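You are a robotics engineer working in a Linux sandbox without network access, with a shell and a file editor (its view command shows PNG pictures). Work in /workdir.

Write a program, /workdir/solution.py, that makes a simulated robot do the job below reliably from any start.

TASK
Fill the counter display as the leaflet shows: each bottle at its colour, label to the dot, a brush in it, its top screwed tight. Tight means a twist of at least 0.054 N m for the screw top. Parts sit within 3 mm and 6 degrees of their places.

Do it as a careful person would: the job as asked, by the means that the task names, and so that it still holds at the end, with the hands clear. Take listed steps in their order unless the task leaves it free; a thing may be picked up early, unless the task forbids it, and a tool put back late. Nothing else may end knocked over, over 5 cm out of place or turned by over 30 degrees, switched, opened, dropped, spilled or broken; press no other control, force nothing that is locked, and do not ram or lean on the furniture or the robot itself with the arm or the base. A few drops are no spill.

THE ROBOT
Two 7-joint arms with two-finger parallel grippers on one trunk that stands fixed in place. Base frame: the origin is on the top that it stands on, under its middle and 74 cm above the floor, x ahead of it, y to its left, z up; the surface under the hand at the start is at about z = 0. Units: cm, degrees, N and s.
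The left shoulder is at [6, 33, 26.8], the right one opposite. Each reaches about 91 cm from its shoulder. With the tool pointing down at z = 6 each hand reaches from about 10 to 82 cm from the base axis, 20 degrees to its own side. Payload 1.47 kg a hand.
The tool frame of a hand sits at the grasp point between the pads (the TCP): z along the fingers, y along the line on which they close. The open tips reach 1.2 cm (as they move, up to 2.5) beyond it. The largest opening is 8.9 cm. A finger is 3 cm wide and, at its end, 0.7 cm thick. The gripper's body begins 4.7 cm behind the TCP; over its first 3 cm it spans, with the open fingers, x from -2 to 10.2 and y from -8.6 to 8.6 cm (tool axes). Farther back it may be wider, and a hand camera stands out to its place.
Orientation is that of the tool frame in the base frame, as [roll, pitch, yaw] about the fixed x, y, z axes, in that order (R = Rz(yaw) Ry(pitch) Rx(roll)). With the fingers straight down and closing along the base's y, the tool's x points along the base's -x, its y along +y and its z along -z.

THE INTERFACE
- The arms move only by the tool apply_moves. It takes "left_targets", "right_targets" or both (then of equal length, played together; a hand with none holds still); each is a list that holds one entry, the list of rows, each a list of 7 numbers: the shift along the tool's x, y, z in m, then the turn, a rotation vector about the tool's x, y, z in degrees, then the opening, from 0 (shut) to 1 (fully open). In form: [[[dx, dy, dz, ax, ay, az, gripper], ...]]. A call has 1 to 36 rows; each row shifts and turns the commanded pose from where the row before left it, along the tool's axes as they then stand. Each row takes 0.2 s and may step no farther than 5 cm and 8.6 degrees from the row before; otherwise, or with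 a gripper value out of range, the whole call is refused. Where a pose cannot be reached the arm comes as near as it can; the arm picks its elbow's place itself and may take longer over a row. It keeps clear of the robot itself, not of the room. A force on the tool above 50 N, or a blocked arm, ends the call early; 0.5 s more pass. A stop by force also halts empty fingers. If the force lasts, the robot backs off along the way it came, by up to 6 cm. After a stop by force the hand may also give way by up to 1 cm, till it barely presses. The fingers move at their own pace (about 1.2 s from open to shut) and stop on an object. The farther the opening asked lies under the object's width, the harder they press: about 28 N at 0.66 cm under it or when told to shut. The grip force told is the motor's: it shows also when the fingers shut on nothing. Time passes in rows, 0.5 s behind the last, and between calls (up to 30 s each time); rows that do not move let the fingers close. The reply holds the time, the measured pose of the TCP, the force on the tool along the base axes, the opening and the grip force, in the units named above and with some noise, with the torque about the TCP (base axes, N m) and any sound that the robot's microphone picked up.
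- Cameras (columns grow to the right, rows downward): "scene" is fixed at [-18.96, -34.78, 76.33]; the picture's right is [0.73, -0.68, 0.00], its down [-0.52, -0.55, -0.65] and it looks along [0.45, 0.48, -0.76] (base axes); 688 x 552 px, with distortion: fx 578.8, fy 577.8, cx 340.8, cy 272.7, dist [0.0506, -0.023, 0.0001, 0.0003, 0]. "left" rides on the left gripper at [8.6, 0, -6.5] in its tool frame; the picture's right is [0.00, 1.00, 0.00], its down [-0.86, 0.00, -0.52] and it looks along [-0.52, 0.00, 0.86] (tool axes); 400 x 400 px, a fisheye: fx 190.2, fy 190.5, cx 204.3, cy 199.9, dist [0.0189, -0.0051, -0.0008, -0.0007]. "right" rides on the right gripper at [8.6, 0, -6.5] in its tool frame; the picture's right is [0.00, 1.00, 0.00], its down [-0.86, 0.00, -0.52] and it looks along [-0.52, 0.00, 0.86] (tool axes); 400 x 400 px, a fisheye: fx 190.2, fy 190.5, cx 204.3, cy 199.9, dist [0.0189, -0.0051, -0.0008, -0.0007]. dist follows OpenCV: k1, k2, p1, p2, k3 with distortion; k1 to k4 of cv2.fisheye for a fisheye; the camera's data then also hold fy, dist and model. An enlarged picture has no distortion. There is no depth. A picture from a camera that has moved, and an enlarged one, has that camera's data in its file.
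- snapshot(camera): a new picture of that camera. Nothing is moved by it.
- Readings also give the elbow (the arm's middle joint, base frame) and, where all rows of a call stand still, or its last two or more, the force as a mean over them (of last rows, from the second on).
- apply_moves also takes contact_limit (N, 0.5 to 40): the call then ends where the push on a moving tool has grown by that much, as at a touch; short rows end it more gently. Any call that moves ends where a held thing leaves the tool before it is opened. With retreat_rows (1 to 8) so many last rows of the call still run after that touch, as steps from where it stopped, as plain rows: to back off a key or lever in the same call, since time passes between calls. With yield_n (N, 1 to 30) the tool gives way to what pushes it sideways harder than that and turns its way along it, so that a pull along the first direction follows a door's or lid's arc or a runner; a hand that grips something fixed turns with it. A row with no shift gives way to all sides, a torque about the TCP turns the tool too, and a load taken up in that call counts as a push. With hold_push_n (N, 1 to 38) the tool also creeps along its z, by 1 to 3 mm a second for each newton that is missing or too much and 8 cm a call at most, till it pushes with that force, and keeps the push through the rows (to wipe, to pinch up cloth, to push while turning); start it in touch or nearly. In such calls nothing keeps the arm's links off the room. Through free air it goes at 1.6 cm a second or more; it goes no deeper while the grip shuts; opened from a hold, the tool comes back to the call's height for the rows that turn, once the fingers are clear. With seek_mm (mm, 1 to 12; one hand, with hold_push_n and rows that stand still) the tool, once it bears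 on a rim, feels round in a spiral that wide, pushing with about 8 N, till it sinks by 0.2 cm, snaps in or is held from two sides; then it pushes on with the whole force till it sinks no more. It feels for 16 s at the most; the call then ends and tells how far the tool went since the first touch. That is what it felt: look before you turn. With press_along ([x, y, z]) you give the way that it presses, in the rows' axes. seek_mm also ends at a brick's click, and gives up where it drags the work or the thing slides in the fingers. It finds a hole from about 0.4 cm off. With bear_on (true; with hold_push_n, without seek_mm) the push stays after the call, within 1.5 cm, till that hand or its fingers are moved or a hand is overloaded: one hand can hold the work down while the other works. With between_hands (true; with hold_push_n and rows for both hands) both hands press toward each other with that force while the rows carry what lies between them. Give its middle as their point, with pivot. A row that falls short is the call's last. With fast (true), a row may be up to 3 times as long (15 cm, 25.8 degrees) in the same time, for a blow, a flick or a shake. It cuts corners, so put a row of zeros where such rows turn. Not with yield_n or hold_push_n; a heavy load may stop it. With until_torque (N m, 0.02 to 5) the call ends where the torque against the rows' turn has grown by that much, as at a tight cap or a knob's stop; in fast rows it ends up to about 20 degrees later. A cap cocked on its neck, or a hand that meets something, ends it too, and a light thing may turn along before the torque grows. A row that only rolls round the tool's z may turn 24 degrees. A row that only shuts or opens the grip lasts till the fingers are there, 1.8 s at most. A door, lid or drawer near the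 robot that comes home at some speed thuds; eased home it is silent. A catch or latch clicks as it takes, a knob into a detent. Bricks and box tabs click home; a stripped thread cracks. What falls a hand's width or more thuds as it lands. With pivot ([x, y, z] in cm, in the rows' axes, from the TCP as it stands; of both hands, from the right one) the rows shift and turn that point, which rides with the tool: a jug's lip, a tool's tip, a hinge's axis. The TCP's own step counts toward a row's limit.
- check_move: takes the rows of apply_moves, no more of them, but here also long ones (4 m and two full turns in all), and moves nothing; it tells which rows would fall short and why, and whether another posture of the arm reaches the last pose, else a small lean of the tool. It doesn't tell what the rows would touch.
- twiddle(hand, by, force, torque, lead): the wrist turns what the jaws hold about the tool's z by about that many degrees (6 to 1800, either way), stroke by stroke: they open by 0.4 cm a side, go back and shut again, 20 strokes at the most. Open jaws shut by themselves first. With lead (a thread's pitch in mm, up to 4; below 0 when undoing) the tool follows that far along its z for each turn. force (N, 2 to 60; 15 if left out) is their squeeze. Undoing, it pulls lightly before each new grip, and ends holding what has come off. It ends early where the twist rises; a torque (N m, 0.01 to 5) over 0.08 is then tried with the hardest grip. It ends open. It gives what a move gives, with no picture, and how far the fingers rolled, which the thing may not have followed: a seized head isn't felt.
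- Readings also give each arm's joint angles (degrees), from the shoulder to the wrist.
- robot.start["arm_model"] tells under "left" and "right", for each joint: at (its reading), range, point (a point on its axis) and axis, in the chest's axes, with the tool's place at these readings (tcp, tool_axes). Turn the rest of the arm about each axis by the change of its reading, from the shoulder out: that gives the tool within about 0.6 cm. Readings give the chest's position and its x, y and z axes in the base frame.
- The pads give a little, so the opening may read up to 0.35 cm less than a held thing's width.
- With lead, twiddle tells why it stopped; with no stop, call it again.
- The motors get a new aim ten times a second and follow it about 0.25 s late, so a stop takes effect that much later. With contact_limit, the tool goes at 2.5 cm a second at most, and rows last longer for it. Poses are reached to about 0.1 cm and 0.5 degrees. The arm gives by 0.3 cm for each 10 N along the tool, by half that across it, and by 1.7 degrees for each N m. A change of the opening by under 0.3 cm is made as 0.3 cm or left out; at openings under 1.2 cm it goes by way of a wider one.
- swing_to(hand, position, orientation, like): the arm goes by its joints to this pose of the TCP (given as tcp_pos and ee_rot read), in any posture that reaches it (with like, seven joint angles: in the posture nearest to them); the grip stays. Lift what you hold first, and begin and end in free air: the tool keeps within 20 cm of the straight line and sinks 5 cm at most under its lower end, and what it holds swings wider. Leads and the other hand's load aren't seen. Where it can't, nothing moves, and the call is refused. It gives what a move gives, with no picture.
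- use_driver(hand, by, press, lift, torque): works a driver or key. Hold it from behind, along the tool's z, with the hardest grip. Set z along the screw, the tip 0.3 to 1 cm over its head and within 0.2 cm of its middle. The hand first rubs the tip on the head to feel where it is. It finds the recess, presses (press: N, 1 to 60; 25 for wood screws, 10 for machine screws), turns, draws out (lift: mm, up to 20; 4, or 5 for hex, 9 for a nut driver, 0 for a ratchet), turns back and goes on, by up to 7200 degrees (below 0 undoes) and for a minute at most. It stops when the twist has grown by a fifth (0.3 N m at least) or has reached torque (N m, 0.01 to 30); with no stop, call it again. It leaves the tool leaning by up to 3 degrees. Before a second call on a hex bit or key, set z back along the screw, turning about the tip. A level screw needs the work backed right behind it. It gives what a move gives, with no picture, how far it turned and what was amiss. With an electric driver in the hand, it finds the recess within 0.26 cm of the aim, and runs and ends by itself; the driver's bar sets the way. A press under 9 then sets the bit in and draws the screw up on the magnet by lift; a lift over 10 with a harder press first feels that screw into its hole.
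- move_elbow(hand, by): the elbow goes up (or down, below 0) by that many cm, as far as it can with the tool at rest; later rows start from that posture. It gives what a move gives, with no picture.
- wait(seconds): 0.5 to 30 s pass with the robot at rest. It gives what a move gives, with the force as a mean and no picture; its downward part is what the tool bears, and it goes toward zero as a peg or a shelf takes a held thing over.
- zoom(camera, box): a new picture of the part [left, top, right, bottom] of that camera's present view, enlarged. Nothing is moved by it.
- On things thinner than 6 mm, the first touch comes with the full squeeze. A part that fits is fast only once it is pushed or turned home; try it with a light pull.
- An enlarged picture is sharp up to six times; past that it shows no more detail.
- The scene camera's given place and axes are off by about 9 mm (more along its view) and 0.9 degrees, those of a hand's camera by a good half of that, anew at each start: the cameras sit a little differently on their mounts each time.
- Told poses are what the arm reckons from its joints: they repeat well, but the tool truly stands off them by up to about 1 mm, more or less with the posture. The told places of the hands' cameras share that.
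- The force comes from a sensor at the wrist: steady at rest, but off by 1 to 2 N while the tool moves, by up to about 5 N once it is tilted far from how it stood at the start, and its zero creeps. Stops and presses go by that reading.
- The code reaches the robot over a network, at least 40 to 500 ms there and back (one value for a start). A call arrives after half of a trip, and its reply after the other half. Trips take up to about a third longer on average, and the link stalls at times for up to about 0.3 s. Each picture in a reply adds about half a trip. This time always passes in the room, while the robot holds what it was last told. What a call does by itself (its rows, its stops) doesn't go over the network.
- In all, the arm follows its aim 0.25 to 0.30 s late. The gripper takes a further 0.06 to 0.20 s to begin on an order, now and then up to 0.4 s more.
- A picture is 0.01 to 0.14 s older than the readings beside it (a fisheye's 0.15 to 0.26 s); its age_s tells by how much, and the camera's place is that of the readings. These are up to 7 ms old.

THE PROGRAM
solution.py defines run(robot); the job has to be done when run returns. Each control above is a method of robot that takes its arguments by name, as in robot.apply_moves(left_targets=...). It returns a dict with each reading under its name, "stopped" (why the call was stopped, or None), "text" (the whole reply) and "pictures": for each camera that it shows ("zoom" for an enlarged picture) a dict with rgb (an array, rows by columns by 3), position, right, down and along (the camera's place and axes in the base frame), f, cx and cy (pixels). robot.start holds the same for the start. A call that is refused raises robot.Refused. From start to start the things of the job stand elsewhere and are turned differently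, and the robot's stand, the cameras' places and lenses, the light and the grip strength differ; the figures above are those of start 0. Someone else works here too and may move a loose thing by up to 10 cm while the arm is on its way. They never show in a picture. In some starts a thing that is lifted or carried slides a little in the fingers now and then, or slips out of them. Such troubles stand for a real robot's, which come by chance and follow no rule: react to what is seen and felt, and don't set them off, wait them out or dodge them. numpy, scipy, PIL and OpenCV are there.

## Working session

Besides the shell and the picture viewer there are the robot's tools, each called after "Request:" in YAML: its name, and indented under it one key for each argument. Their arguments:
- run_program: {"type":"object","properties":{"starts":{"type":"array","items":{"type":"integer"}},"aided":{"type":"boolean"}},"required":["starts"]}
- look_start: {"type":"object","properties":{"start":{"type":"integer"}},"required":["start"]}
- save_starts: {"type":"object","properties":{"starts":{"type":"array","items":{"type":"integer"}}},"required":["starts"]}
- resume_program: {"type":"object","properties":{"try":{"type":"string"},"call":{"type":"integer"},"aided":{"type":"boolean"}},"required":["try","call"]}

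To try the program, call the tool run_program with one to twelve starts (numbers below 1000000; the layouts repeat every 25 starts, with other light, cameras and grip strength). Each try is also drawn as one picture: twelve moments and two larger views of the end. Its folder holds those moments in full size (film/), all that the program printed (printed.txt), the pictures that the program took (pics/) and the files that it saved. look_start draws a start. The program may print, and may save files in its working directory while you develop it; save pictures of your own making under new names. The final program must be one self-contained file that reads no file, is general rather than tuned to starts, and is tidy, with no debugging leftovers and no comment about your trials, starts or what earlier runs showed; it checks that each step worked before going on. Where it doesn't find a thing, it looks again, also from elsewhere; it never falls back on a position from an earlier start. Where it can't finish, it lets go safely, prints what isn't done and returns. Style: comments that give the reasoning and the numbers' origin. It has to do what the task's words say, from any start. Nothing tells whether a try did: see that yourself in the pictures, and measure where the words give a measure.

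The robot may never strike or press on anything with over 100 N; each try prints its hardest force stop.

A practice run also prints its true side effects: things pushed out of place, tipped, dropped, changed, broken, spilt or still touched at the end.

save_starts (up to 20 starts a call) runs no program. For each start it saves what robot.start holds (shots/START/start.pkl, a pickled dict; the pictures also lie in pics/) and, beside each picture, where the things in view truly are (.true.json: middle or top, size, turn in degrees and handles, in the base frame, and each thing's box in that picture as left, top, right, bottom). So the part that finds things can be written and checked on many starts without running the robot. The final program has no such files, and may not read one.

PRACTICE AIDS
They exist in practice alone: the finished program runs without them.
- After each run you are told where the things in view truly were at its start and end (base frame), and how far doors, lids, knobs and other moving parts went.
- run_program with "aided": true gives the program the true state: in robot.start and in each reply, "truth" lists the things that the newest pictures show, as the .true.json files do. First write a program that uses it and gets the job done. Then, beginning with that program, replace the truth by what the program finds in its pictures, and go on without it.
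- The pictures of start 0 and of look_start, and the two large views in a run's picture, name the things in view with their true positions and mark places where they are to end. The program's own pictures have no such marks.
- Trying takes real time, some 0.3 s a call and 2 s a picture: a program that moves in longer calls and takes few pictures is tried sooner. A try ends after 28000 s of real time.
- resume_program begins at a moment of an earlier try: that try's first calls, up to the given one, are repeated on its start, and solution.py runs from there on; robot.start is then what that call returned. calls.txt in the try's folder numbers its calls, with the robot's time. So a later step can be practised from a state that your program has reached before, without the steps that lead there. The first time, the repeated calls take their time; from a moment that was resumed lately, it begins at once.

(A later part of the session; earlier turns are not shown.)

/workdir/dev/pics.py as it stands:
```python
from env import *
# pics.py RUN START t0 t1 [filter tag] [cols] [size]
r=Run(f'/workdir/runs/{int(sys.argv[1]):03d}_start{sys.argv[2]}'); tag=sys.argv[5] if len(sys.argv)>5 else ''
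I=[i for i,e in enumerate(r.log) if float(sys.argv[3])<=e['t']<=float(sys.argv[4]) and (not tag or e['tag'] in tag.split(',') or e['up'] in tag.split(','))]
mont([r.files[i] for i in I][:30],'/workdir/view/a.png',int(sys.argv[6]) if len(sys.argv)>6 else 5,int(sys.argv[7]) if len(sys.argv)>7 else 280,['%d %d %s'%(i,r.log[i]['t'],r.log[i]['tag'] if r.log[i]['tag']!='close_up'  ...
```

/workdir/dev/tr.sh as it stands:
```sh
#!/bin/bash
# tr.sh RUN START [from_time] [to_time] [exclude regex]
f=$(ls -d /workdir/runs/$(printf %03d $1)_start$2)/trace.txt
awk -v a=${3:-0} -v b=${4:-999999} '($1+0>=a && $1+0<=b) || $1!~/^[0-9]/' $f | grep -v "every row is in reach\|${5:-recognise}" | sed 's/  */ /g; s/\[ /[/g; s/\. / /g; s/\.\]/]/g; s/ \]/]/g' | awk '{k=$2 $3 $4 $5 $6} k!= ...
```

Request:
run_program:
  starts: [241,235,224,209,250,251,252,253,254,255,256,257]
  aided: true

```text
start 241: the program ran to its end; ended at 2039 s after 1205 calls; force stops 0; side effects: none; picture: runs/048_start241/film.png
truly, at the start (base frame, cm): counter display middle [17.3, -18.7, 1.1], turned 7.0 degrees; square bottle middle [17.1, 29.4, 2.5], turned 2.0 degrees; bottle brush insert middle [20.4, -37.6, 3.4], turned -78.0 degrees; square bottle middle [26.9, -55.0, 2.5], turned -89.0 degrees; bottle brush insert middle [21.2, -41.0, 3.4], turned -78.0 degrees; square bottle middle [30.9, 11.1, 2.5], turned 35.0 degrees; bottle brush insert middle [21.9, -44.4, 3.4], turned -78.0 degrees; square bottle middle [17.8, 17.8, 2.5], turned 104.0 degrees; bottle brush insert middle [24.3, -36.7, 3.4], turned -78.0 degrees; square bottle middle [28.8, 26.0, 2.5], turned -124.0 degrees; bottle brush insert middle [25.1, -40.2, 3.4], turned -78.0 degrees; square bottle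 middle [20.0, -58.2, 2.5], turned -123.0 degrees; bottle brush insert middle [25.8, -43.6, 3.4], turned -78.0 degrees; header card middle [36.5, -38.6, 6.1], turned -58.0 degrees; screw top middle [17.0, -0.9, 1.0], turned 16.0 degrees; screw top middle [9.1, 1.5, 1.0], turned -179.0 degrees
truly, at the end (base frame, cm): counter display middle [17.3, -18.7, 1.1], turned 7.0 degrees; square bottle middle [4.9, -20.2, 3.7], turned 7.0 degrees; bottle brush insert middle [4.9, -20.2, 4.5], turned 38.0 degrees; square bottle middle [9.9, -19.6, 3.7], turned 8.0 degrees; bottle brush insert middle [14.9, -19.0, 4.5], turned 36.0 degrees; square bottle middle [14.9, -19.0, 3.7], turned 8.0 degrees; square bottle middle [19.8, -18.3, 3.7], turned 8.0 degrees; bottle brush insert middle [9.9, -19.6, 4.5], turned -23.0 degrees; square bottle middle [24.8, -17.7, 3.7], turned 8.0 degrees; bottle brush insert middle [19.8, -18.4, 4.5], turned -19.0 degrees; square bottle middle [29.7, -17.1, 3.7], turned 8.0 degrees; header card middle [16.8, -14.5, 6.3], turned 7.0 degrees; screw top middle [9.9, -19.6, 6.7], turned 58.0 degrees; screw top middle [14.9, -19.0, 6.7], turned -18.0 degrees; screw top middle [4.9, -20.2, 6.7], turned -42.0 degrees; screw top middle [29.7, -17.1, 6.7], turned -169.0 degrees
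The display is filled.

start 235: the program ran to its end; ended at 2042 s after 1247 calls; force stops 0; side effects: none; picture: runs/048_start235/film.png
truly, at the start (base frame, cm): counter display middle [18.9, 8.9, 1.1], turned -89.0 degrees; square bottle middle [11.8, 47.5, 2.5], turned 19.0 degrees; bottle brush insert middle [18.2, -16.1, 3.4], turned -69.0 degrees; square bottle middle [7.6, -21.1, 2.5], turned -91.0 degrees; bottle brush insert middle [19.5, -19.4, 3.4], turned -69.0 degrees; square bottle middle [36.7, 40.1, 2.5], turned -50.0 degrees; bottle brush insert middle [20.8, -22.6, 3.4], turned -69.0 degrees; square bottle middle [20.2, 39.9, 2.5], turned -147.0 degrees; bottle brush insert middle [21.9, -14.7, 3.4], turned -69.0 degrees; square bottle middle [42.7, 42.1, 2.5], turned 26.0 degrees; bottle brush insert middle [23.2, -17.9, 3.4], turned -69.0 degrees; square bottle middle [19.5, -34.9, 2.5], turned 119.0 degrees; bottle brush insert middle [24.5, -21.2, 3.4], turned -69.0 degrees; header card middle [37.7, -8.7, 6.1], turned -94.0 degrees; screw top middle [4.9, 21.4, 1.0], turned -41.0 degrees; screw top middle [19.1, 32.7, 1.0], turned -149.0 degrees
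truly, at the end (base frame, cm): counter display middle [18.9, 8.9, 1.1], turned -89.0 degrees; square bottle middle [18.6, 21.4, 3.7], turned -88.0 degrees; bottle brush insert middle [18.8, 16.4, 4.5], turned -35.0 degrees; square bottle middle [18.7, 16.4, 3.7], turned -88.0 degrees; bottle brush insert middle [19.0, 6.4, 4.5], turned -29.0 degrees; square bottle middle [18.8, 11.4, 3.7], turned -88.0 degrees; bottle brush insert middle [19.2, -3.6, 4.5], turned -28.0 degrees; square bottle middle [19.0, 6.4, 3.7], turned -88.0 degrees; bottle brush insert middle [18.6, 21.4, 4.5], turned 30.0 degrees; square bottle middle [19.1, 1.4, 3.7], turned -88.0 degrees; bottle brush insert middle [18.8, 11.4, 4.5], turned -60.0 degrees; square bottle middle [19.2, -3.6, 3.7], turned -88.0 degrees; bottle brush insert middle [19.1, 1.4, 4.5], turned 33.0 degrees; header card middle [23.2, 9.0, 6.3], turned -89.0 degrees; screw top middle [18.8, 11.4, 6.7], turned -157.0 degrees; screw top middle [18.7, 16.4, 6.7], turned -175.0 degrees
The display is filled.

start 224: the program ran to its end; ended at 2012 s after 1053 calls; force stops 0; side effects: none; picture: runs/048_start224/film.png
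truly, at the start (base frame, cm): counter display middle [22.7, -20.7, 1.1], turned -85.0 degrees; square bottle middle [12.8, 20.7, 2.5], turned 151.0 degrees; bottle brush insert middle [22.8, -44.8, 3.4], turned -105.0 degrees; square bottle middle [21.8, -62.1, 2.5], turned -115.0 degrees; bottle brush insert middle [21.9, -48.2, 3.4], turned -105.0 degrees; square bottle middle [41.2, 6.5, 2.5], turned 156.0 degrees; bottle brush insert middle [20.9, -51.6, 3.4], turned -105.0 degrees; square bottle middle [2.7, 9.9, 2.5], turned -109.0 degrees; bottle brush insert middle [26.6, -45.9, 3.4], turned -105.0 degrees; square bottle middle [31.8, 23.8, 2.5], turned 96.0 degrees; bottle brush insert middle [25.7, -49.3, 3.4], turned -105.0 degrees; square bottle middle [28.4, -63.8, 2.5], turned -4.0 degrees; bottle brush insert middle [24.8, -52.6, 3.4], turned -105.0 degrees; header card middle [38.4, -42.0, 6.1], turned -90.0 degrees; screw top middle [3.9, -8.2, 1.0], turned -37.0 degrees; screw top middle [8.8, -0.9, 1.7], turned -70.0 degrees
truly, at the end (base frame, cm): counter display middle [22.7, -20.7, 1.1], turned -85.0 degrees; square bottle middle [21.7, -8.2, 3.7], turned -85.0 degrees; square bottle middle [22.1, -13.2, 3.7], turned -85.0 degrees; square bottle middle [22.5, -18.2, 3.7], turned -84.0 degrees; square bottle middle [22.9, -23.2, 3.7], turned -85.0 degrees; square bottle middle [23.3, -28.2, 3.7], turned -85.0 degrees; square bottle middle [23.7, -33.1, 3.7], turned -85.0 degrees; header card middle [26.9, -20.4, 6.3], turned -85.0 degrees; screw top middle [22.9, -23.2, 6.7], turned -62.0 degrees; screw top middle [23.3, -28.2, 6.7], turned -115.0 degrees; screw top middle [21.7, -8.2, 6.7], turned 85.0 degrees; screw top middle [23.7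, -33.1, 6.7], turned -80.0 degrees; screw top middle [22.5, -18.2, 6.7], turned 146.0 degrees; screw top middle [22.1, -13.2, 6.7], turned 98.0 degrees
The display is filled.

start 209: the program ran to its end; ended at 1779 s after 1122 calls; force stops 0; side effects: none; picture: runs/048_start209/film.png
truly, at the start (base frame, cm): counter display middle [26.6, 13.7, 1.1], turned -175.0 degrees; square bottle middle [9.0, 47.4, 2.5], turned -142.0 degrees; bottle brush insert middle [17.9, -3.4, 3.4], turned -98.0 degrees; square bottle middle [8.8, -16.9, 2.5], turned 126.0 degrees; bottle brush insert middle [17.4, -6.9, 3.4], turned -98.0 degrees; square bottle middle [26.7, 54.5, 2.5], turned 155.0 degrees; bottle brush insert middle [16.9, -10.4, 3.4], turned -98.0 degrees; square bottle middle [16.1, 43.0, 2.5], turned -147.0 degrees; bottle brush insert middle [21.9, -4.0, 3.4], turned -98.0 degrees; square bottle middle [37.5, 58.7, 2.5], turned -118.0 degrees; bottle brush insert middle [21.4, -7.5, 3.4], turned -98.0 degrees; square bottle middle [28.9, -23.4, 2.5], turned -4.0 degrees; bottle brush insert middle [20.9, -10.9, 3.4], turned -98.0 degrees; header card middle [37.7, -7.7, 6.1], turned -109.0 degrees; screw top middle [2.5, 21.8, 1.0], turned -158.0 degrees; screw top middle [34.9, 40.0, 1.0], turned -151.0 degrees
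truly, at the end (base frame, cm): counter display middle [26.6, 13.7, 1.1], turned -175.0 degrees; square bottle middle [39.1, 14.7, 3.7], turned -175.0 degrees; square bottle middle [34.1, 14.2, 3.7], turned -174.0 degrees; square bottle middle [29.1, 13.9, 3.7], turned -175.0 degrees; square bottle middle [24.1, 13.5, 3.7], turned -174.0 degrees; square bottle middle [19.1, 13.0, 3.7], turned -175.0 degrees; square bottle middle [14.1, 12.6, 3.7], turned -175.0 degrees; header card middle [26.9, 9.4, 6.3], turned -175.0 degrees; screw top middle [39.1, 14.7, 6.7], turned -4.0 degrees; screw top middle [24.1, 13.5, 6.7], turned -94.0 degrees; screw top middle [29.1, 13.9, 6.7], turned -41.0 degrees; screw top middle [14.1, 12.6, 6.7], turned -173.0 degrees; screw top middle [34.1, 14.2, 6.7], turned -70.0 degrees; screw top middle [19.1, 13.0, 6.7], turned -80.0 degrees
The display is filled.

start 250: the program ran to its end; ended at 1617 s after 1011 calls; force stops 0; side effects: none; picture: runs/048_start250/film.png
truly, at the start (base frame, cm): counter display middle [27.3, 20.8, 1.1], turned -135.0 degrees; square bottle middle [25.1, 67.1, 2.5], turned -108.0 degrees; bottle brush insert middle [19.5, -2.2, 3.4], turned -57.0 degrees; square bottle middle [0.5, -14.2, 2.5], turned -24.0 degrees; bottle brush insert middle [21.4, -5.2, 3.4], turned -57.0 degrees; square bottle middle [38.0, 52.0, 2.5], turned -110.0 degrees; bottle brush insert middle [23.3, -8.1, 3.4], turned -57.0 degrees; square bottle middle [11.9, 56.5, 2.5], turned -119.0 degrees; bottle brush insert middle [22.9, -0.1, 3.4], turned -57.0 degrees; square bottle middle [43.8, 57.1, 2.5], turned 94.0 degrees; bottle brush insert middle [24.7, -3.0, 3.4], turned -57.0 degrees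; square bottle middle [17.6, -14.8, 2.5], turned -111.0 degrees; bottle brush insert middle [26.6, -6.0, 3.4], turned -57.0 degrees; header card middle [37.8, -7.3, 6.1], turned -87.0 degrees; screw top middle [13.1, 43.3, 1.7], turned -76.0 degrees; screw top middle [21.2, 50.8, 1.0], turned 136.0 degrees
truly, at the end (base frame, cm): counter display middle [27.3, 20.8, 1.1], turned -136.0 degrees; square bottle middle [36.2, 29.6, 3.7], turned -135.0 degrees; bottle brush insert middle [29.1, 22.6, 4.5], turned 13.0 degrees; square bottle middle [32.6, 26.0, 3.7], turned -135.0 degrees; bottle brush insert middle [21.9, 15.5, 4.5], turned -75.0 degrees; square bottle middle [29.1, 22.5, 3.7], turned -135.0 degrees; square bottle middle [25.5, 19.1, 3.7], turned -135.0 degrees; bottle brush insert middle [36.2, 29.5, 4.5], turned 13.0 degrees; square bottle middle [21.9, 15.5, 3.7], turned -135.0 degrees; square bottle middle [18.4, 12.0, 3.7], turned -135.0 degrees; bottle brush insert middle [25.5, 19.1, 4.5], turned 15.0 degrees; header card middle [30.3, 17.9, 6.3], turned -135.0 degrees; screw top middle [25.5, 19.1, 6.7], turned -143.0 degrees; screw top middle [18.4, 12.0, 6.7], turned -102.0 degrees; screw top middle [36.2, 29.6, 6.7], turned 109.0 degrees; screw top middle [29.1, 22.5, 6.7], turned -79.0 degrees
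The display is filled.

start 251: the program ran to its end; ended at 1857 s after 1192 calls; force stops 0; side effects: none; picture: runs/048_start251/film.png
truly, at the start (base frame, cm): counter display middle [21.3, -11.2, 1.1], turned -87.0 degrees; square bottle middle [19.5, 35.4, 2.5], turned 161.0 degrees; bottle brush insert middle [22.4, -32.7, 3.4], turned -112.0 degrees; square bottle middle [6.2, -50.0, 2.5], turned -22.0 degrees; bottle brush insert middle [21.1, -35.9, 3.4], turned -112.0 degrees; square bottle middle [42.1, 22.1, 2.5], turned -44.0 degrees; bottle brush insert middle [19.7, -39.1, 3.4], turned -112.0 degrees; square bottle middle [32.2, 10.1, 2.5], turned -79.0 degrees; bottle brush insert middle [26.1, -34.2, 3.4], turned -112.0 degrees; square bottle middle [24.3, 26.1, 2.5], turned 70.0 degrees; bottle brush insert middle [24.8, -37.4, 3.4], turned -112.0 degrees; square bottle middle [13.9, -47.9, 2.5], turned -60.0 degrees; bottle brush insert middle [23.4, -40.7, 3.4], turned -112.0 degrees; header card middle [34.8, -30.8, 6.1], turned -87.0 degrees; screw top middle [6.4, 6.4, 1.0], turned 139.0 degrees; screw top middle [12.1, 17.4, 1.0], turned 133.0 degrees
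truly, at the end (base frame, cm): counter display middle [21.2, -11.2, 1.1], turned -87.0 degrees; square bottle middle [20.7, 1.3, 3.7], turned -86.0 degrees; square bottle middle [20.9, -3.7, 3.7], turned -86.0 degrees; square bottle middle [21.1, -8.7, 3.7], turned -86.0 degrees; square bottle middle [21.4, -13.7, 3.7], turned -86.0 degrees; square bottle middle [21.7, -18.6, 3.7], turned -87.0 degrees; square bottle middle [21.8, -23.7, 3.7], turned -86.0 degrees; header card middle [30.3, -31.0, 4.2], turned -86.0 degrees; screw top middle [21.1, -8.7, 6.7], turned -162.0 degrees; screw top middle [21.7, -18.6, 6.7], turned -50.0 degrees; screw top middle [20.9, -3.7, 6.7], turned 115.0 degrees; screw top middle [21.8, -23.7, 6.7], turned -152.0 degrees; screw top middle [21.4, -13.7, 6.7], turned -39.0 degrees; screw top middle [20.7, 1.3, 6.7], turned 74.0 degrees
Not done: 1 x card, as a card can't be found or brought to its place.

start 252: the program ran to its end; ended at 1584 s after 986 calls; force stops 0; side effects: none; picture: runs/048_start252/film.png
truly, at the start (base frame, cm): counter display middle [24.6, -21.1, 1.1], turned -89.0 degrees; square bottle middle [15.9, 20.7, 2.5], turned 162.0 degrees; bottle brush insert middle [14.3, -43.1, 3.4], turned -76.0 degrees; square bottle middle [7.1, -52.6, 2.5], turned -124.0 degrees; bottle brush insert middle [15.2, -46.5, 3.4], turned -76.0 degrees; square bottle middle [26.2, 15.1, 2.5], turned -7.0 degrees; bottle brush insert middle [16.0, -49.9, 3.4], turned -76.0 degrees; bottle brush insert middle [18.2, -42.1, 3.4], turned -76.0 degrees; square bottle middle [38.6, 12.0, 2.5], turned -97.0 degrees; bottle brush insert middle [19.1, -45.5, 3.4], turned -76.0 degrees; square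 bottle middle [27.5, -63.3, 2.5], turned -164.0 degrees; bottle brush insert middle [19.9, -48.9, 3.4], turned -76.0 degrees; header card middle [37.0, -44.3, 6.1], turned -86.0 degrees; screw top middle [19.5, 6.4, 1.0], turned 143.0 degrees; screw top middle [29.0, -0.7, 1.0], turned -50.0 degrees; screw top middle [36.8, 4.0, 1.0], turned -39.0 degrees
truly, at the end (base frame, cm): counter display middle [24.5, -21.1, 1.1], turned -89.0 degrees; square bottle middle [24.4, -8.6, 3.7], turned -88.0 degrees; bottle brush insert middle [24.5, -13.5, 4.5], turned 66.0 degrees; square bottle middle [24.4, -13.5, 3.7], turned -89.0 degrees; bottle brush insert middle [24.5, -23.5, 4.5], turned 59.0 degrees; square bottle middle [24.5, -18.6, 3.7], turned -88.0 degrees; bottle brush insert middle [24.7, -33.5, 4.5], turned -26.0 degrees; square bottle middle [24.6, -23.6, 3.7], turned -88.0 degrees; bottle brush insert middle [24.4, -8.6, 4.5], turned 63.0 degrees; square bottle middle [24.6, -28.6, 3.7], turned -89.0 degrees; bottle brush insert middle [24.5, -18.6, 4.5], turned 64.0 degrees; square bottle middle [24.7, -33.6, 3.7], turned -89.0 degrees; bottle brush insert middle [24.6, -28.5, 4.5], turned 9.0 degrees; header card middle [28.8, -21.0, 6.3], turned -89.0 degrees; screw top middle [24.5, -18.6, 6.7], turned 104.0 degrees; screw top middle [24.6, -23.6, 6.7], turned -83.0 degrees
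The display is filled.

start 253: the program ran to its end; ended at 1734 s after 1035 calls; force stops 0; side effects: none; picture: runs/048_start253/film.png
truly, at the start (base frame, cm): counter display middle [23.5, -21.4, 1.1], turned 91.0 degrees; square bottle middle [6.8, 11.8, 2.5], turned -62.0 degrees; bottle brush insert middle [20.5, -41.5, 3.4], turned -90.0 degrees; square bottle middle [10.8, -45.5, 2.5], turned 82.0 degrees; bottle brush insert middle [20.5, -45.0, 3.4], turned -90.0 degrees; square bottle middle [38.3, -1.0, 2.5], turned 34.0 degrees; bottle brush insert middle [20.5, -48.5, 3.4], turned -90.0 degrees; square bottle middle [13.7, 15.0, 2.5], turned 54.0 degrees; bottle brush insert middle [24.5, -41.5, 3.4], turned -90.0 degrees; square bottle middle [27.5, 20.1, 2.5], turned 130.0 degrees; bottle brush insert middle [24.5, -45.0, 3.4], turned -90.0 degrees; square bottle middle [19.4, -62.5, 2.5], turned 165.0 degrees; bottle brush insert middle [24.5, -48.5, 3.4], turned -90.0 degrees; header card middle [36.0, -43.9, 6.1], turned -83.0 degrees; screw top middle [30.9, 4.0, 1.0], turned -94.0 degrees; screw top middle [10.5, -1.7, 1.7], turned -117.0 degrees
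truly, at the end (base frame, cm): counter display middle [23.5, -21.4, 1.1], turned 91.0 degrees; square bottle middle [23.7, -33.9, 3.7], turned 92.0 degrees; bottle brush insert middle [23.6, -28.9, 4.5], turned -57.0 degrees; square bottle middle [23.6, -28.9, 3.7], turned 92.0 degrees; bottle brush insert middle [23.4, -18.9, 4.5], turned 2.0 degrees; square bottle middle [23.5, -23.9, 3.7], turned 92.0 degrees; bottle brush insert middle [23.4, -8.9, 4.5], turned 30.0 degrees; square bottle middle [23.5, -18.9, 3.7], turned 91.0 degrees; bottle brush insert middle [23.6, -33.9, 4.5], turned -88.0 degrees; square bottle middle [23.4, -13.9, 3.7], turned 91.0 degrees; bottle brush insert middle [23.5, -23.9, 4.5], turned -55.0 degrees; square bottle middle [23.3, -8.9, 3.7], turned 91.0 degrees; bottle brush insert middle [23.4, -13.9, 4.5], turned 1.0 degrees; header card middle [19.3, -21.4, 6.3], turned 91.0 degrees; screw top middle [23.5, -18.9, 6.7], turned 62.0 degrees; screw top middle [23.5, -23.9, 6.7], turned 10.0 degrees
The display is filled.

start 254: the program ran to its end; ended at 1886 s after 1065 calls; force stops 0; side effects: none; picture: runs/048_start254/film.png
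truly, at the start (base frame, cm): counter display middle [18.8, -1.0, 1.1], turned -101.0 degrees; square bottle middle [22.9, 37.4, 2.5], turned -25.0 degrees; bottle brush insert middle [18.5, -23.7, 3.4], turned -80.0 degrees; square bottle middle [12.1, -42.5, 2.5], turned -11.0 degrees; bottle brush insert middle [19.1, -27.1, 3.4], turned -80.0 degrees; square bottle middle [39.6, 20.1, 2.5], turned 2.0 degrees; bottle brush insert middle [19.7, -30.6, 3.4], turned -80.0 degrees; square bottle middle [18.5, 32.2, 2.5], turned -84.0 degrees; bottle brush insert middle [22.4, -23.0, 3.4], turned -80.0 degrees; square bottle middle [30.5, 41.6, 2.5], turned -14.0 degrees; bottle brush insert middle [23.0, -26.4, 3.4], turned -80.0 degrees; square bottle middle [31.4, -38.4, 2.5], turned -168.0 degrees; bottle brush insert middle [23.6, -29.9, 3.4], turned -80.0 degrees; header card middle [38.7, -17.8, 6.1], turned -102.0 degrees; screw top middle [21.2, 20.9, 1.7], turned -104.0 degrees; screw top middle [14.8, 23.1, 1.7], turned -96.0 degrees
truly, at the end (base frame, cm): counter display middle [18.8, -1.0, 1.1], turned -101.0 degrees; square bottle middle [21.2, 11.3, 3.7], turned -100.0 degrees; bottle brush insert middle [21.2, 11.3, 4.5], turned -99.0 degrees; square bottle middle [20.2, 6.4, 3.7], turned -100.0 degrees; bottle brush insert middle [18.4, -3.5, 4.5], turned 23.0 degrees; square bottle middle [19.3, 1.5, 3.7], turned -100.0 degrees; bottle brush insert middle [16.5, -13.3, 4.5], turned -68.0 degrees; square bottle middle [18.4, -3.4, 3.7], turned -100.0 degrees; bottle brush insert middle [20.2, 6.4, 4.5], turned -98.0 degrees; square bottle middle [17.5, -8.3, 3.7], turned -100.0 degrees; bottle brush insert middle [19.3, 1.5, 4.5], turned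 -127.0 degrees; square bottle middle [16.5, -13.2, 3.7], turned -100.0 degrees; bottle brush insert middle [17.4, -8.4, 4.5], turned 0.0 degrees; header card middle [23.0, -1.7, 6.3], turned -101.0 degrees; screw top middle [20.2, 6.4, 6.7], turned -49.0 degrees; screw top middle [19.3, 1.5, 6.7], turned -161.0 degrees
The display is filled.

start 255: the program ran to its end; ended at 2022 s after 1135 calls; force stops 0; side effects: none; picture: runs/048_start255/film.png
truly, at the start (base frame, cm): counter display middle [16.5, 16.2, 1.1], turned 19.0 degrees; square bottle middle [4.3, 49.5, 2.5], turned 76.0 degrees; bottle brush insert middle [16.4, -7.6, 3.4], turned -96.0 degrees; square bottle middle [-5.0, -9.9, 2.5], turned 55.0 degrees; bottle brush insert middle [16.0, -11.1, 3.4], turned -96.0 degrees; square bottle middle [21.1, 48.4, 2.5], turned 54.0 degrees; bottle brush insert middle [15.6, -14.6, 3.4], turned -96.0 degrees; square bottle middle [4.5, 42.6, 2.5], turned -80.0 degrees; bottle brush insert middle [20.4, -8.0, 3.4], turned -96.0 degrees; square bottle middle [27.0, 56.4, 2.5], turned -173.0 degrees; bottle brush insert middle [20.0, -11.5, 3.4], turned -96.0 degrees; square bottle middle [16.1, -28.7, 2.5], turned -150.0 degrees; bottle brush insert middle [19.6, -15.0, 3.4], turned -96.0 degrees; header card middle [30.5, -11.5, 6.1], turned -71.0 degrees; screw top middle [18.1, 39.5, 1.7], turned -109.0 degrees; screw top middle [-1.9, 40.6, 1.0], turned 9.0 degrees
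truly, at the end (base frame, cm): counter display middle [16.6, 16.1, 1.1], turned 19.0 degrees; square bottle middle [4.8, 12.0, 3.7], turned 20.0 degrees; bottle brush insert middle [9.4, 13.6, 4.5], turned -129.0 degrees; square bottle middle [9.5, 13.7, 3.7], turned 20.0 degrees; bottle brush insert middle [14.2, 15.3, 4.5], turned -100.0 degrees; square bottle middle [14.2, 15.3, 3.7], turned 20.0 degrees; bottle brush insert middle [23.7, 18.6, 4.5], turned -99.0 degrees; square bottle middle [18.9, 17.0, 3.7], turned 20.0 degrees; square bottle middle [23.6, 18.6, 3.7], turned 20.0 degrees; square bottle middle [28.3, 20.3, 3.7], turned 19.0 degrees; header card middle [15.2, 20.2, 6.3], turned 19.0 degrees; screw top middle [14.2, 15.3, 6.7], turned 155.0 degrees; screw top middle [18.9, 17.0, 6.7], turned 16.0 degrees; screw top middle [4.8, 12.0, 6.7], turned 156.0 degrees; screw top middle [28.3, 20.3, 6.7], turned 80.0 degrees; screw top middle [9.5, 13.7, 6.7], turned -43.0 degrees
The display is filled.

start 256: the program ran to its end; ended at 1743 s after 1021 calls; force stops 0; side effects: none; picture: runs/048_start256/film.png
truly, at the start (base frame, cm): counter display middle [15.8, -8.5, 1.1], turned -90.0 degrees; square bottle middle [36.6, 23.6, 2.5], turned 53.0 degrees; bottle brush insert middle [20.8, -28.9, 3.4], turned -95.0 degrees; square bottle middle [14.2, -44.9, 2.5], turned 100.0 degrees; bottle brush insert middle [20.5, -32.4, 3.4], turned -95.0 degrees; square bottle middle [29.6, 16.1, 2.5], turned -104.0 degrees; bottle brush insert middle [20.2, -35.9, 3.4], turned -95.0 degrees; square bottle middle [13.2, 25.0, 2.5], turned -138.0 degrees; bottle brush insert middle [24.8, -29.3, 3.4], turned -95.0 degrees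; square bottle middle [29.0, 29.3, 2.5], turned 63.0 degrees; bottle brush insert middle [24.5, -32.8, 3.4], turned -95.0 degrees; square bottle middle [31.6, -42.4, 2.5], turned -114.0 degrees; bottle brush insert middle [24.1, -36.3, 3.4], turned -95.0 degrees; header card middle [35.0, -26.1, 6.1], turned -84.0 degrees; screw top middle [9.4, 13.0, 1.0], turned -80.0 degrees; screw top middle [6.1, 6.3, 1.7], turned -122.0 degrees
truly, at the end (base frame, cm): counter display middle [15.8, -8.5, 1.1], turned -90.0 degrees; square bottle middle [15.9, 4.0, 3.7], turned -90.0 degrees; square bottle middle [15.9, -1.1, 3.7], turned -89.0 degrees; square bottle middle [15.8, -6.0, 3.7], turned -90.0 degrees; square bottle middle [15.8, -11.1, 3.7], turned -90.0 degrees; square bottle middle [15.7, -16.0, 3.7], turned -90.0 degrees; square bottle middle [15.7, -21.0, 3.7], turned -90.0 degrees; header card middle [20.0, -8.5, 6.3], turned -90.0 degrees; screw top middle [15.8, -6.0, 6.7], turned -4.0 degrees; screw top middle [15.9, 4.0, 6.7], turned -137.0 degrees; screw top middle [15.9, -1.1, 6.7], turned -102.0 degrees; screw top middle [15.7, -16.0, 6.7], turned 177.0 degrees; screw top middle [15.8, -11.1, 6.7], turned -28.0 degrees; screw top middle [15.7, -21.0, 6.7], turned -120.0 degrees
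The display is filled.

start 257: the program ran to its end; ended at 1905 s after 1139 calls; force stops 0; side effects: none; picture: runs/048_start257/film.png
truly, at the start (base frame, cm): counter display middle [19.1, 8.2, 1.1], turned -88.0 degrees; square bottle middle [15.1, 57.8, 2.5], turned -122.0 degrees; bottle brush insert middle [19.7, -15.1, 3.4], turned -95.0 degrees; square bottle middle [5.2, -24.0, 2.5], turned 110.0 degrees; bottle brush insert middle [19.4, -18.6, 3.4], turned -95.0 degrees; square bottle middle [44.4, 36.7, 2.5], turned 7.0 degrees; bottle brush insert middle [19.1, -22.1, 3.4], turned -95.0 degrees; square bottle middle [19.6, 47.6, 2.5], turned -100.0 degrees; bottle brush insert middle [23.7, -15.4, 3.4], turned -95.0 degrees; square bottle middle [26.6, 55.6, 2.5], turned -54.0 degrees; bottle brush insert middle [23.4, -18.9, 3.4], turned -95.0 degrees; square bottle middle [26.9, -33.1, 2.5], turned -34.0 degrees; bottle brush insert middle [23.1, -22.4, 3.4], turned -95.0 degrees; header card middle [32.2, -12.1, 6.1], turned -87.0 degrees; screw top middle [28.3, 24.6, 1.7], turned -72.0 degrees; screw top middle [17.1, 31.0, 1.0], turned 82.0 degrees
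truly, at the end (base frame, cm): counter display middle [19.1, 8.2, 1.1], turned -88.0 degrees; square bottle middle [18.7, 20.7, 3.7], turned -88.0 degrees; bottle brush insert middle [18.7, 20.8, 4.5], turned -86.0 degrees; square bottle middle [18.9, 15.7, 3.7], turned -88.0 degrees; bottle brush insert middle [19.0, 10.7, 4.5], turned -116.0 degrees; square bottle middle [19.0, 10.7, 3.7], turned -88.0 degrees; bottle brush insert middle [19.2, 0.7, 4.5], turned -147.0 degrees; square bottle middle [19.1, 5.7, 3.7], turned -88.0 degrees; square bottle middle [19.3, 0.7, 3.7], turned -88.0 degrees; square bottle middle [19.4, -4.3, 3.7], turned -87.0 degrees; header card middle [23.2, 8.4, 6.3], turned -88.0 degrees; screw top middle [18.7, 20.7, 6.7], turned 26.0 degrees; screw top middle [18.9, 15.7, 6.7], turned -131.0 degrees; screw top middle [19.1, 5.7, 6.7], turned -43.0 degrees; screw top middle [19.3, 0.7, 6.7], turned -65.0 degrees; screw top middle [19.0, 10.7, 6.7], turned -162.0 degrees
The display is filled.
```

```bash
cd /workdir; for s in 241 235 224 209 250 251 252 253 254 255 256 257; do echo "== $s"; grep -E "screw |TROUBLE|REFUSED|GLITCH" runs/048_start$s/trace.txt | cut -c1-150; done
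```

```text
== 241
1149 screw tight 728.45 [ 0.   -0.01  0.06  0.08  0.18]
1376 screw tight 718.9 [0.   0.05 0.07 0.1 ]
1510 screw tight 718.5 [0.   0.06 0.08 0.09]
1674 screw tight 718.2 [0.   0.05 0.07 0.09]
1828 screw tight 719.1 [0.   0.04 0.06 0.07 0.08]
1940 screw tight 721.9 [0.   0.04 0.06 0.08 0.09]
2034 REPORT screw top (0.0 0.1 z6.7 y51 t0) (0.1 0.1 z6.7 y-25 t0)
== 235
270 REFUSED swing_to it found no way there; nothing moved [-162.83   89.6  -147.05  154.56   -7.68   -1.02   14.41] [-125.9, 32.5, -156.3, 89.9, -41.9
472 TROUBLE a bottle isn't where it was
524 TROUBLE a bottle isn't where it was
688 TROUBLE a bottle isn't where it was
725 TROUBLE a bottle isn't where it was
1276 screw tight 719.8 [0.   0.   0.05 0.07 0.09]
1410 screw tight 720.4 [0.   0.07 0.08 0.09]
1570 screw tight 717.1 [0.   0.06 0.07 0.08]
1681 screw tight 720.3 [0.   0.05 0.06 0.08 0.1 ]
1798 screw tight 716.7 [0.   0.01 0.08 0.08]
1952 screw tight 719.3 [0.   0.01 0.09 0.09]
2037 REPORT screw top (-0.0 0.0 z6.7 y-68 t0) (-0.0 0.0 z6.7 y-86 t0)
== 224
1096 screw tight 717.9 [0.   0.05 0.06 0.07 0.1 ]
1126 REFUSED swing_to it found no way there; nothing moved [ 79.34  12.67  -7.53 123.87 -18.3   98.57 163.31] [59.4, 18.1, 1.4, 106.7, -16.0, 83.8, -2
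1243 screw tight 721.5 [0.   0.05 0.06 0.07 0.09]
1392 screw tight 723.1 [0.   0.07 0.09]
1586 screw tight 716.4 [0.   0.02 0.07 0.09]
1745 screw tight 712.59 [0.   0.07 0.08]
1907 screw tight 720.2 [0.   0.06 0.07 0.09]
2006 REPORT screw top (0.0 0.1 z6.7 y23 t0) (0.0 0.0 z6.7 y-30 t0) (-0.0 0.2 z6.7 y170 t0) (-0.1 0.0 z6.7 y5 t0)
== 209
205 TROUBLE a bottle isn't where it was
1030 screw tight 716.0 [0.   0.04 0.08 0.08]
1192 screw tight 721.1 [0.   0.04 0.04 0.08 0.08]
1308 screw tight 717.0 [0.   0.06 0.08 0.1 ]
1476 screw tight 719.4 [0.   0.04 0.07 0.07 0.09]
1586 screw tight 718.8 [0.   0.03 0.07 0.09]
1705 screw tight 721.9 [0.   0.07 0.07 0.08 0.08]
1776 REPORT screw top (-0.0 0.2 z6.7 y171 t0) (0.0 0.1 z6.7 y81 t0)
== 250
218 TROUBLE a bottle isn't where it was
876 screw tight 718.6 [0.   0.04 0.05 0.08 0.09]
1044 screw tight 720.1 [0.   0.01 0.05 0.07 0.08]
1156 screw tight 719.9 [0.   0.07 0.07 0.09]
1265 screw tight 716.7 [0.   0.05 0.07 0.08]
1421 screw tight 720.6 [0.   0.04 0.06 0.08 0.09]
1542 screw tight 719.9 [0.   0.05 0.05 0.09 0.09]
1613 REPORT screw top (-0.0 0.1 z6.7 y-7 t0) (0.0 0.2 z6.7 y34 t0)
== 251
883 screw tight 720.49 [0.   0.02 0.05 0.07 0.07 0.08]
1058 screw tight 717.4 [0.   0.06 0.07 0.08]
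1224 screw tight 719.2 [0.   0.04 0.06 0.07 0.09]
1335 screw tight 717.3 [0.   0.01 0.09 0.1 ]
1463 screw tight 715.6 [0.   0.01 0.07 0.09]
1591 screw tight 719.6 [0.   0.06 0.08 0.08]
1614 TROUBLE a card isn't where it was
1630 TROUBLE a card isn't where it was
1646 TROUBLE a card isn't where it was
1666 TROUBLE a card isn't where it was
1682 TROUBLE a card isn't where it was
1703 TROUBLE a card isn't where it was
1717 TROUBLE a card isn't where it was
1740 TROUBLE a card isn't where it was
1756 TROUBLE a card isn't where it was
1779 TROUBLE a card isn't where it was
1796 TROUBLE a card isn't where it was
1818 TROUBLE a card isn't where it was
1842 TROUBLE a card isn't where it was
1853 REPORT screw top (-0.0 0.1 z6.7 y-75 t0) (-0.1 0.2 z6.7 y37 t0)
== 252
847 screw tight 718.2 [0.   0.06 0.08 0.08]
872 REFUSED swing_to it found no way there; nothing moved [ 75.31  14.57  -8.2  121.47 -18.76  98.78 162.31] [61.5, 5.3, 10.7, 125.2, -29.1, 70.6, -42
970 screw tight 719.9 [0.   0.04 0.08 0.09]
996 REFUSED swing_to it found no way there; nothing moved [ 41.77 -11.48  17.29 142.89 -16.41  81.37 -25.66] [30.9, -4.5, 23.1, 143.9, 30.3, 86.6, -15
1090 screw tight 719.3 [0.   0.06 0.06 0.1 ]
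1184 screw false alarm 349.2 [ 0.   -0.01  0.    0.01  0.01  0.01]
1213 screw tight 718.0 [0.   0.05 0.07 0.08]
1348 screw tight 717.4 [0.   0.04 0.06 0.09]
1498 screw tight 721.7 [0.   0.   0.05 0.06 0.08 0.08]
1580 REPORT screw top (0.0 0.1 z6.7 y-167 t0) (0.0 0.2 z6.7 y6 t0)
== 253
232 REFUSED swing_to it found no way there; nothing moved [103.19  42.36   3.49  75.02 -11.44  56.16  51.48] [101.4, 40.2, 6.7, 70.5, -13.0, 63.4, 51.
976 screw tight 716.6 [0.   0.06 0.07 0.09]
1166 screw tight 718.3 [0.   0.04 0.07 0.08 0.1 ]
1289 screw tight 717.0 [0.   0.05 0.07 0.08]
1420 screw tight 722.79 [0.   0.04 0.05 0.07 0.07 0.09]
1536 screw tight 718.8 [0.   0.03 0.05 0.09 0.1 ]
1654 screw tight 726.0 [0.   0.28]
1728 REPORT screw top (-0.0 0.1 z6.7 y-29 t0) (0.0 0.1 z6.7 y-81 t0)
== 254
250 REFUSED swing_to it found no way there; nothing moved [102.98  41.15   3.45  76.14 -11.31  56.21  51.21] [73.8, 23.6, 37.3, 113.1, -15.1, 21.8, 75
252 REFUSED swing_to it found no way there; nothing moved [102.98  41.15   3.45  76.14 -11.31  56.21  51.21] [88.2, 32.4, 20.6, 94.7, -13.5, 38.9, 63.
253 REFUSED swing_to it found no way there; nothing moved [102.98  41.15   3.45  76.14 -11.31  56.21  51.21] [95.1, 36.9, 12.6, 85.2, -12.6, 47.9, 57.
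540 TROUBLE a bottle isn't where it was
1094 screw tight 724.9 [0.   0.06 0.06 0.06 0.08 0.08]
1227 screw tight 718.5 [0.   0.06 0.06 0.07 0.09]
1358 screw tight 718.7 [0.   0.04 0.06 0.07 0.1 ]
1473 screw tight 717.4 [0.   0.06 0.07 0.08]
1589 screw tight 717.0 [0.   0.05 0.07 0.08]
1757 screw tight 719.2 [0.   0.07 0.07 0.09]
1828 TROUBLE the card doesn't go down into the slot
1881 REPORT screw top (-0.0 0.1 z6.7 y52 t0) (-0.0 0.1 z6.7 y-60 t0)
== 255
1039 REFUSED swing_to it found no way there; nothing moved [116.73 -41.65   6.67 150.19 -32.98 111.93  93.23] [80.2, -33.6, 6.0, 165.8, -40.3, 43.1, -
1159 screw tight 720.3 [0.   0.07 0.06 0.1 ]
1325 screw tight 715.6 [0.   0.04 0.07 0.09]
1452 screw tight 717.8 [0.   0.03 0.05 0.08 0.07]
1633 screw tight 715.7 [0.   0.08 0.09]
1806 screw tight 718.7 [0.   0.04 0.07 0.09]
1830 REFUSED swing_to it found no way there; nothing moved [ -14.17  -17.93   -4.18  160.07   47.93   79.62 -146.34] [-69.7, -12.7, 7.3, 154.0, 29.7, 
1931 screw tight 725.9 [0.   0.06 0.06 0.09 0.06 0.27]
2016 REPORT screw top (-0.0 0.1 z6.7 y136 t0) (-0.0 0.2 z6.7 y-3 t0)
== 256
186 REFUSED swing_to it found no way there; nothing moved [  71.72   30.71  -11.09   23.22   -5.93   87.03 -151.05] [37.2, -11.8, 12.4, 97.1, 5.4, 73.
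813 TROUBLE a top isn't where it was
961 screw tight 717.7 [0.   0.04 0.06 0.09]
1078 screw tight 716.3 [0.   0.05 0.07 0.08]
1236 screw tight 713.7 [0.   0.07 0.09]
1358 screw tight 719.3 [0.   0.07 0.06 0.08 0.09]
1489 screw tight 723.7 [0.   0.02 0.05 0.06 0.08 0.18]
1667 screw tight 726.1 [0.   0.   0.05 0.05 0.07 0.07 0.22]
1740 REPORT screw top (0.0 0.1 z6.7 y86 t0) (0.0 0.2 z6.7 y-47 t0)
== 257
358 TROUBLE a bottle isn't where it was
460 TROUBLE a bottle isn't where it was
1028 screw tight 717.2 [0.   0.05 0.08 0.07]
1233 screw tight 724.6 [0.   0.06 0.05 0.08 0.07 0.19]
1397 screw tight 722.5 [0.   0.   0.07 0.07 0.09]
1508 screw tight 717.7 [0.   0.06 0.07 0.08]
1667 screw tight 713.9 [0.   0.05 0.07 0.08]
1828 screw tight 720.8 [0.   0.05 0.06 0.08 0.09]
1900 REPORT screw top (-0.0 0.1 z6.7 y114 t0) (-0.0 0.2 z6.7 y-43 t0)
```

View /workdir/runs/048_start251/film.png

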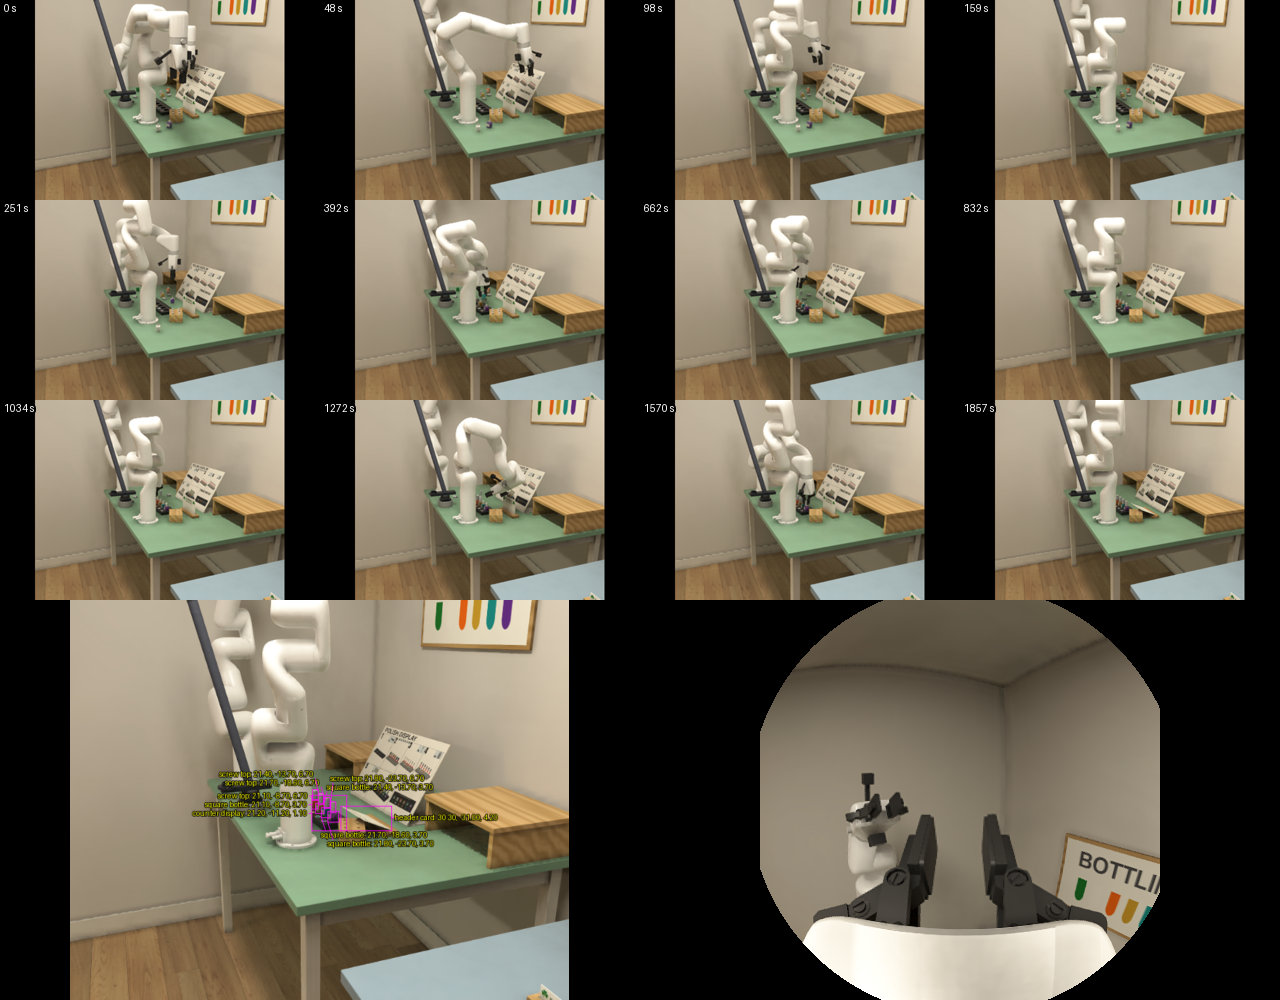

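```bash
cd /workdir; W=220 dev/tr.sh 48 251 1590 1660; python3 dev/pics.py 48 251 1595 1632
```

```text
1591 screw tight 719.6 [0 0.06 0.08 0.08]
1598 DONE top 6 (array([-0.19, 5.05, -0.5]), -50.0, 0)
1598 plan home 2.3
1598 TAKE card 0 [35.19 -30.65 6.1] right lean 0.03 [5 -33 -0 155 -0 59 93]
1607 confirm card 0.98 [-0.24 -0.06 0] 0.49 0.92
1612 gripped card right 0.16 [0.01 0.03 0.03]
1614 TEXT apply_moves ['stopped in row 5 (right hand): the held thing left the tool; the commanded pose is now the measured one']
1614 TROUBLE a card isn't where it was
1617 confirm card 0.59 [-0.21 -0.02 0] 0.43 1.0
1617 plan home 2.3
1617 TAKE card 0 [34.74 -30.73 6.1] right lean 0.03 [5 -34 0 155 0 59 92]
1622 confirm card 0.6 [-0.24 -0.07 0] 0.24 0.92
1627 gripped card right 0.0 [-0.01 0.04 -0.02]
1630 TROUBLE a card isn't where it was
1633 confirm card 0.58 [-0.23 -0.05 0] 0.44 1.0
1633 plan home 2.3
1633 TAKE card 0 [34.28 -30.85 6.1] right lean 0.03 [4 -35 0 156 0 59 -89]
1638 confirm card 0.59 [-0.21 -0.05 0] 0.52 0.92
1643 gripped card right 0.0 [0 -0.02 -0]
1646 TROUBLE a card isn't where it was
1649 confirm card 0.6 [-0.22 -0.02 0] 0.41 1.0
1649 plan home 2.3
1649 TAKE card 0 [33.85 -30.93 6.1] left lean 0.03 [66 56 -0 40 0 84 -19]
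1658 confirm card 0.58 [-0.22 -0.09 0] 0.41 0.91
```

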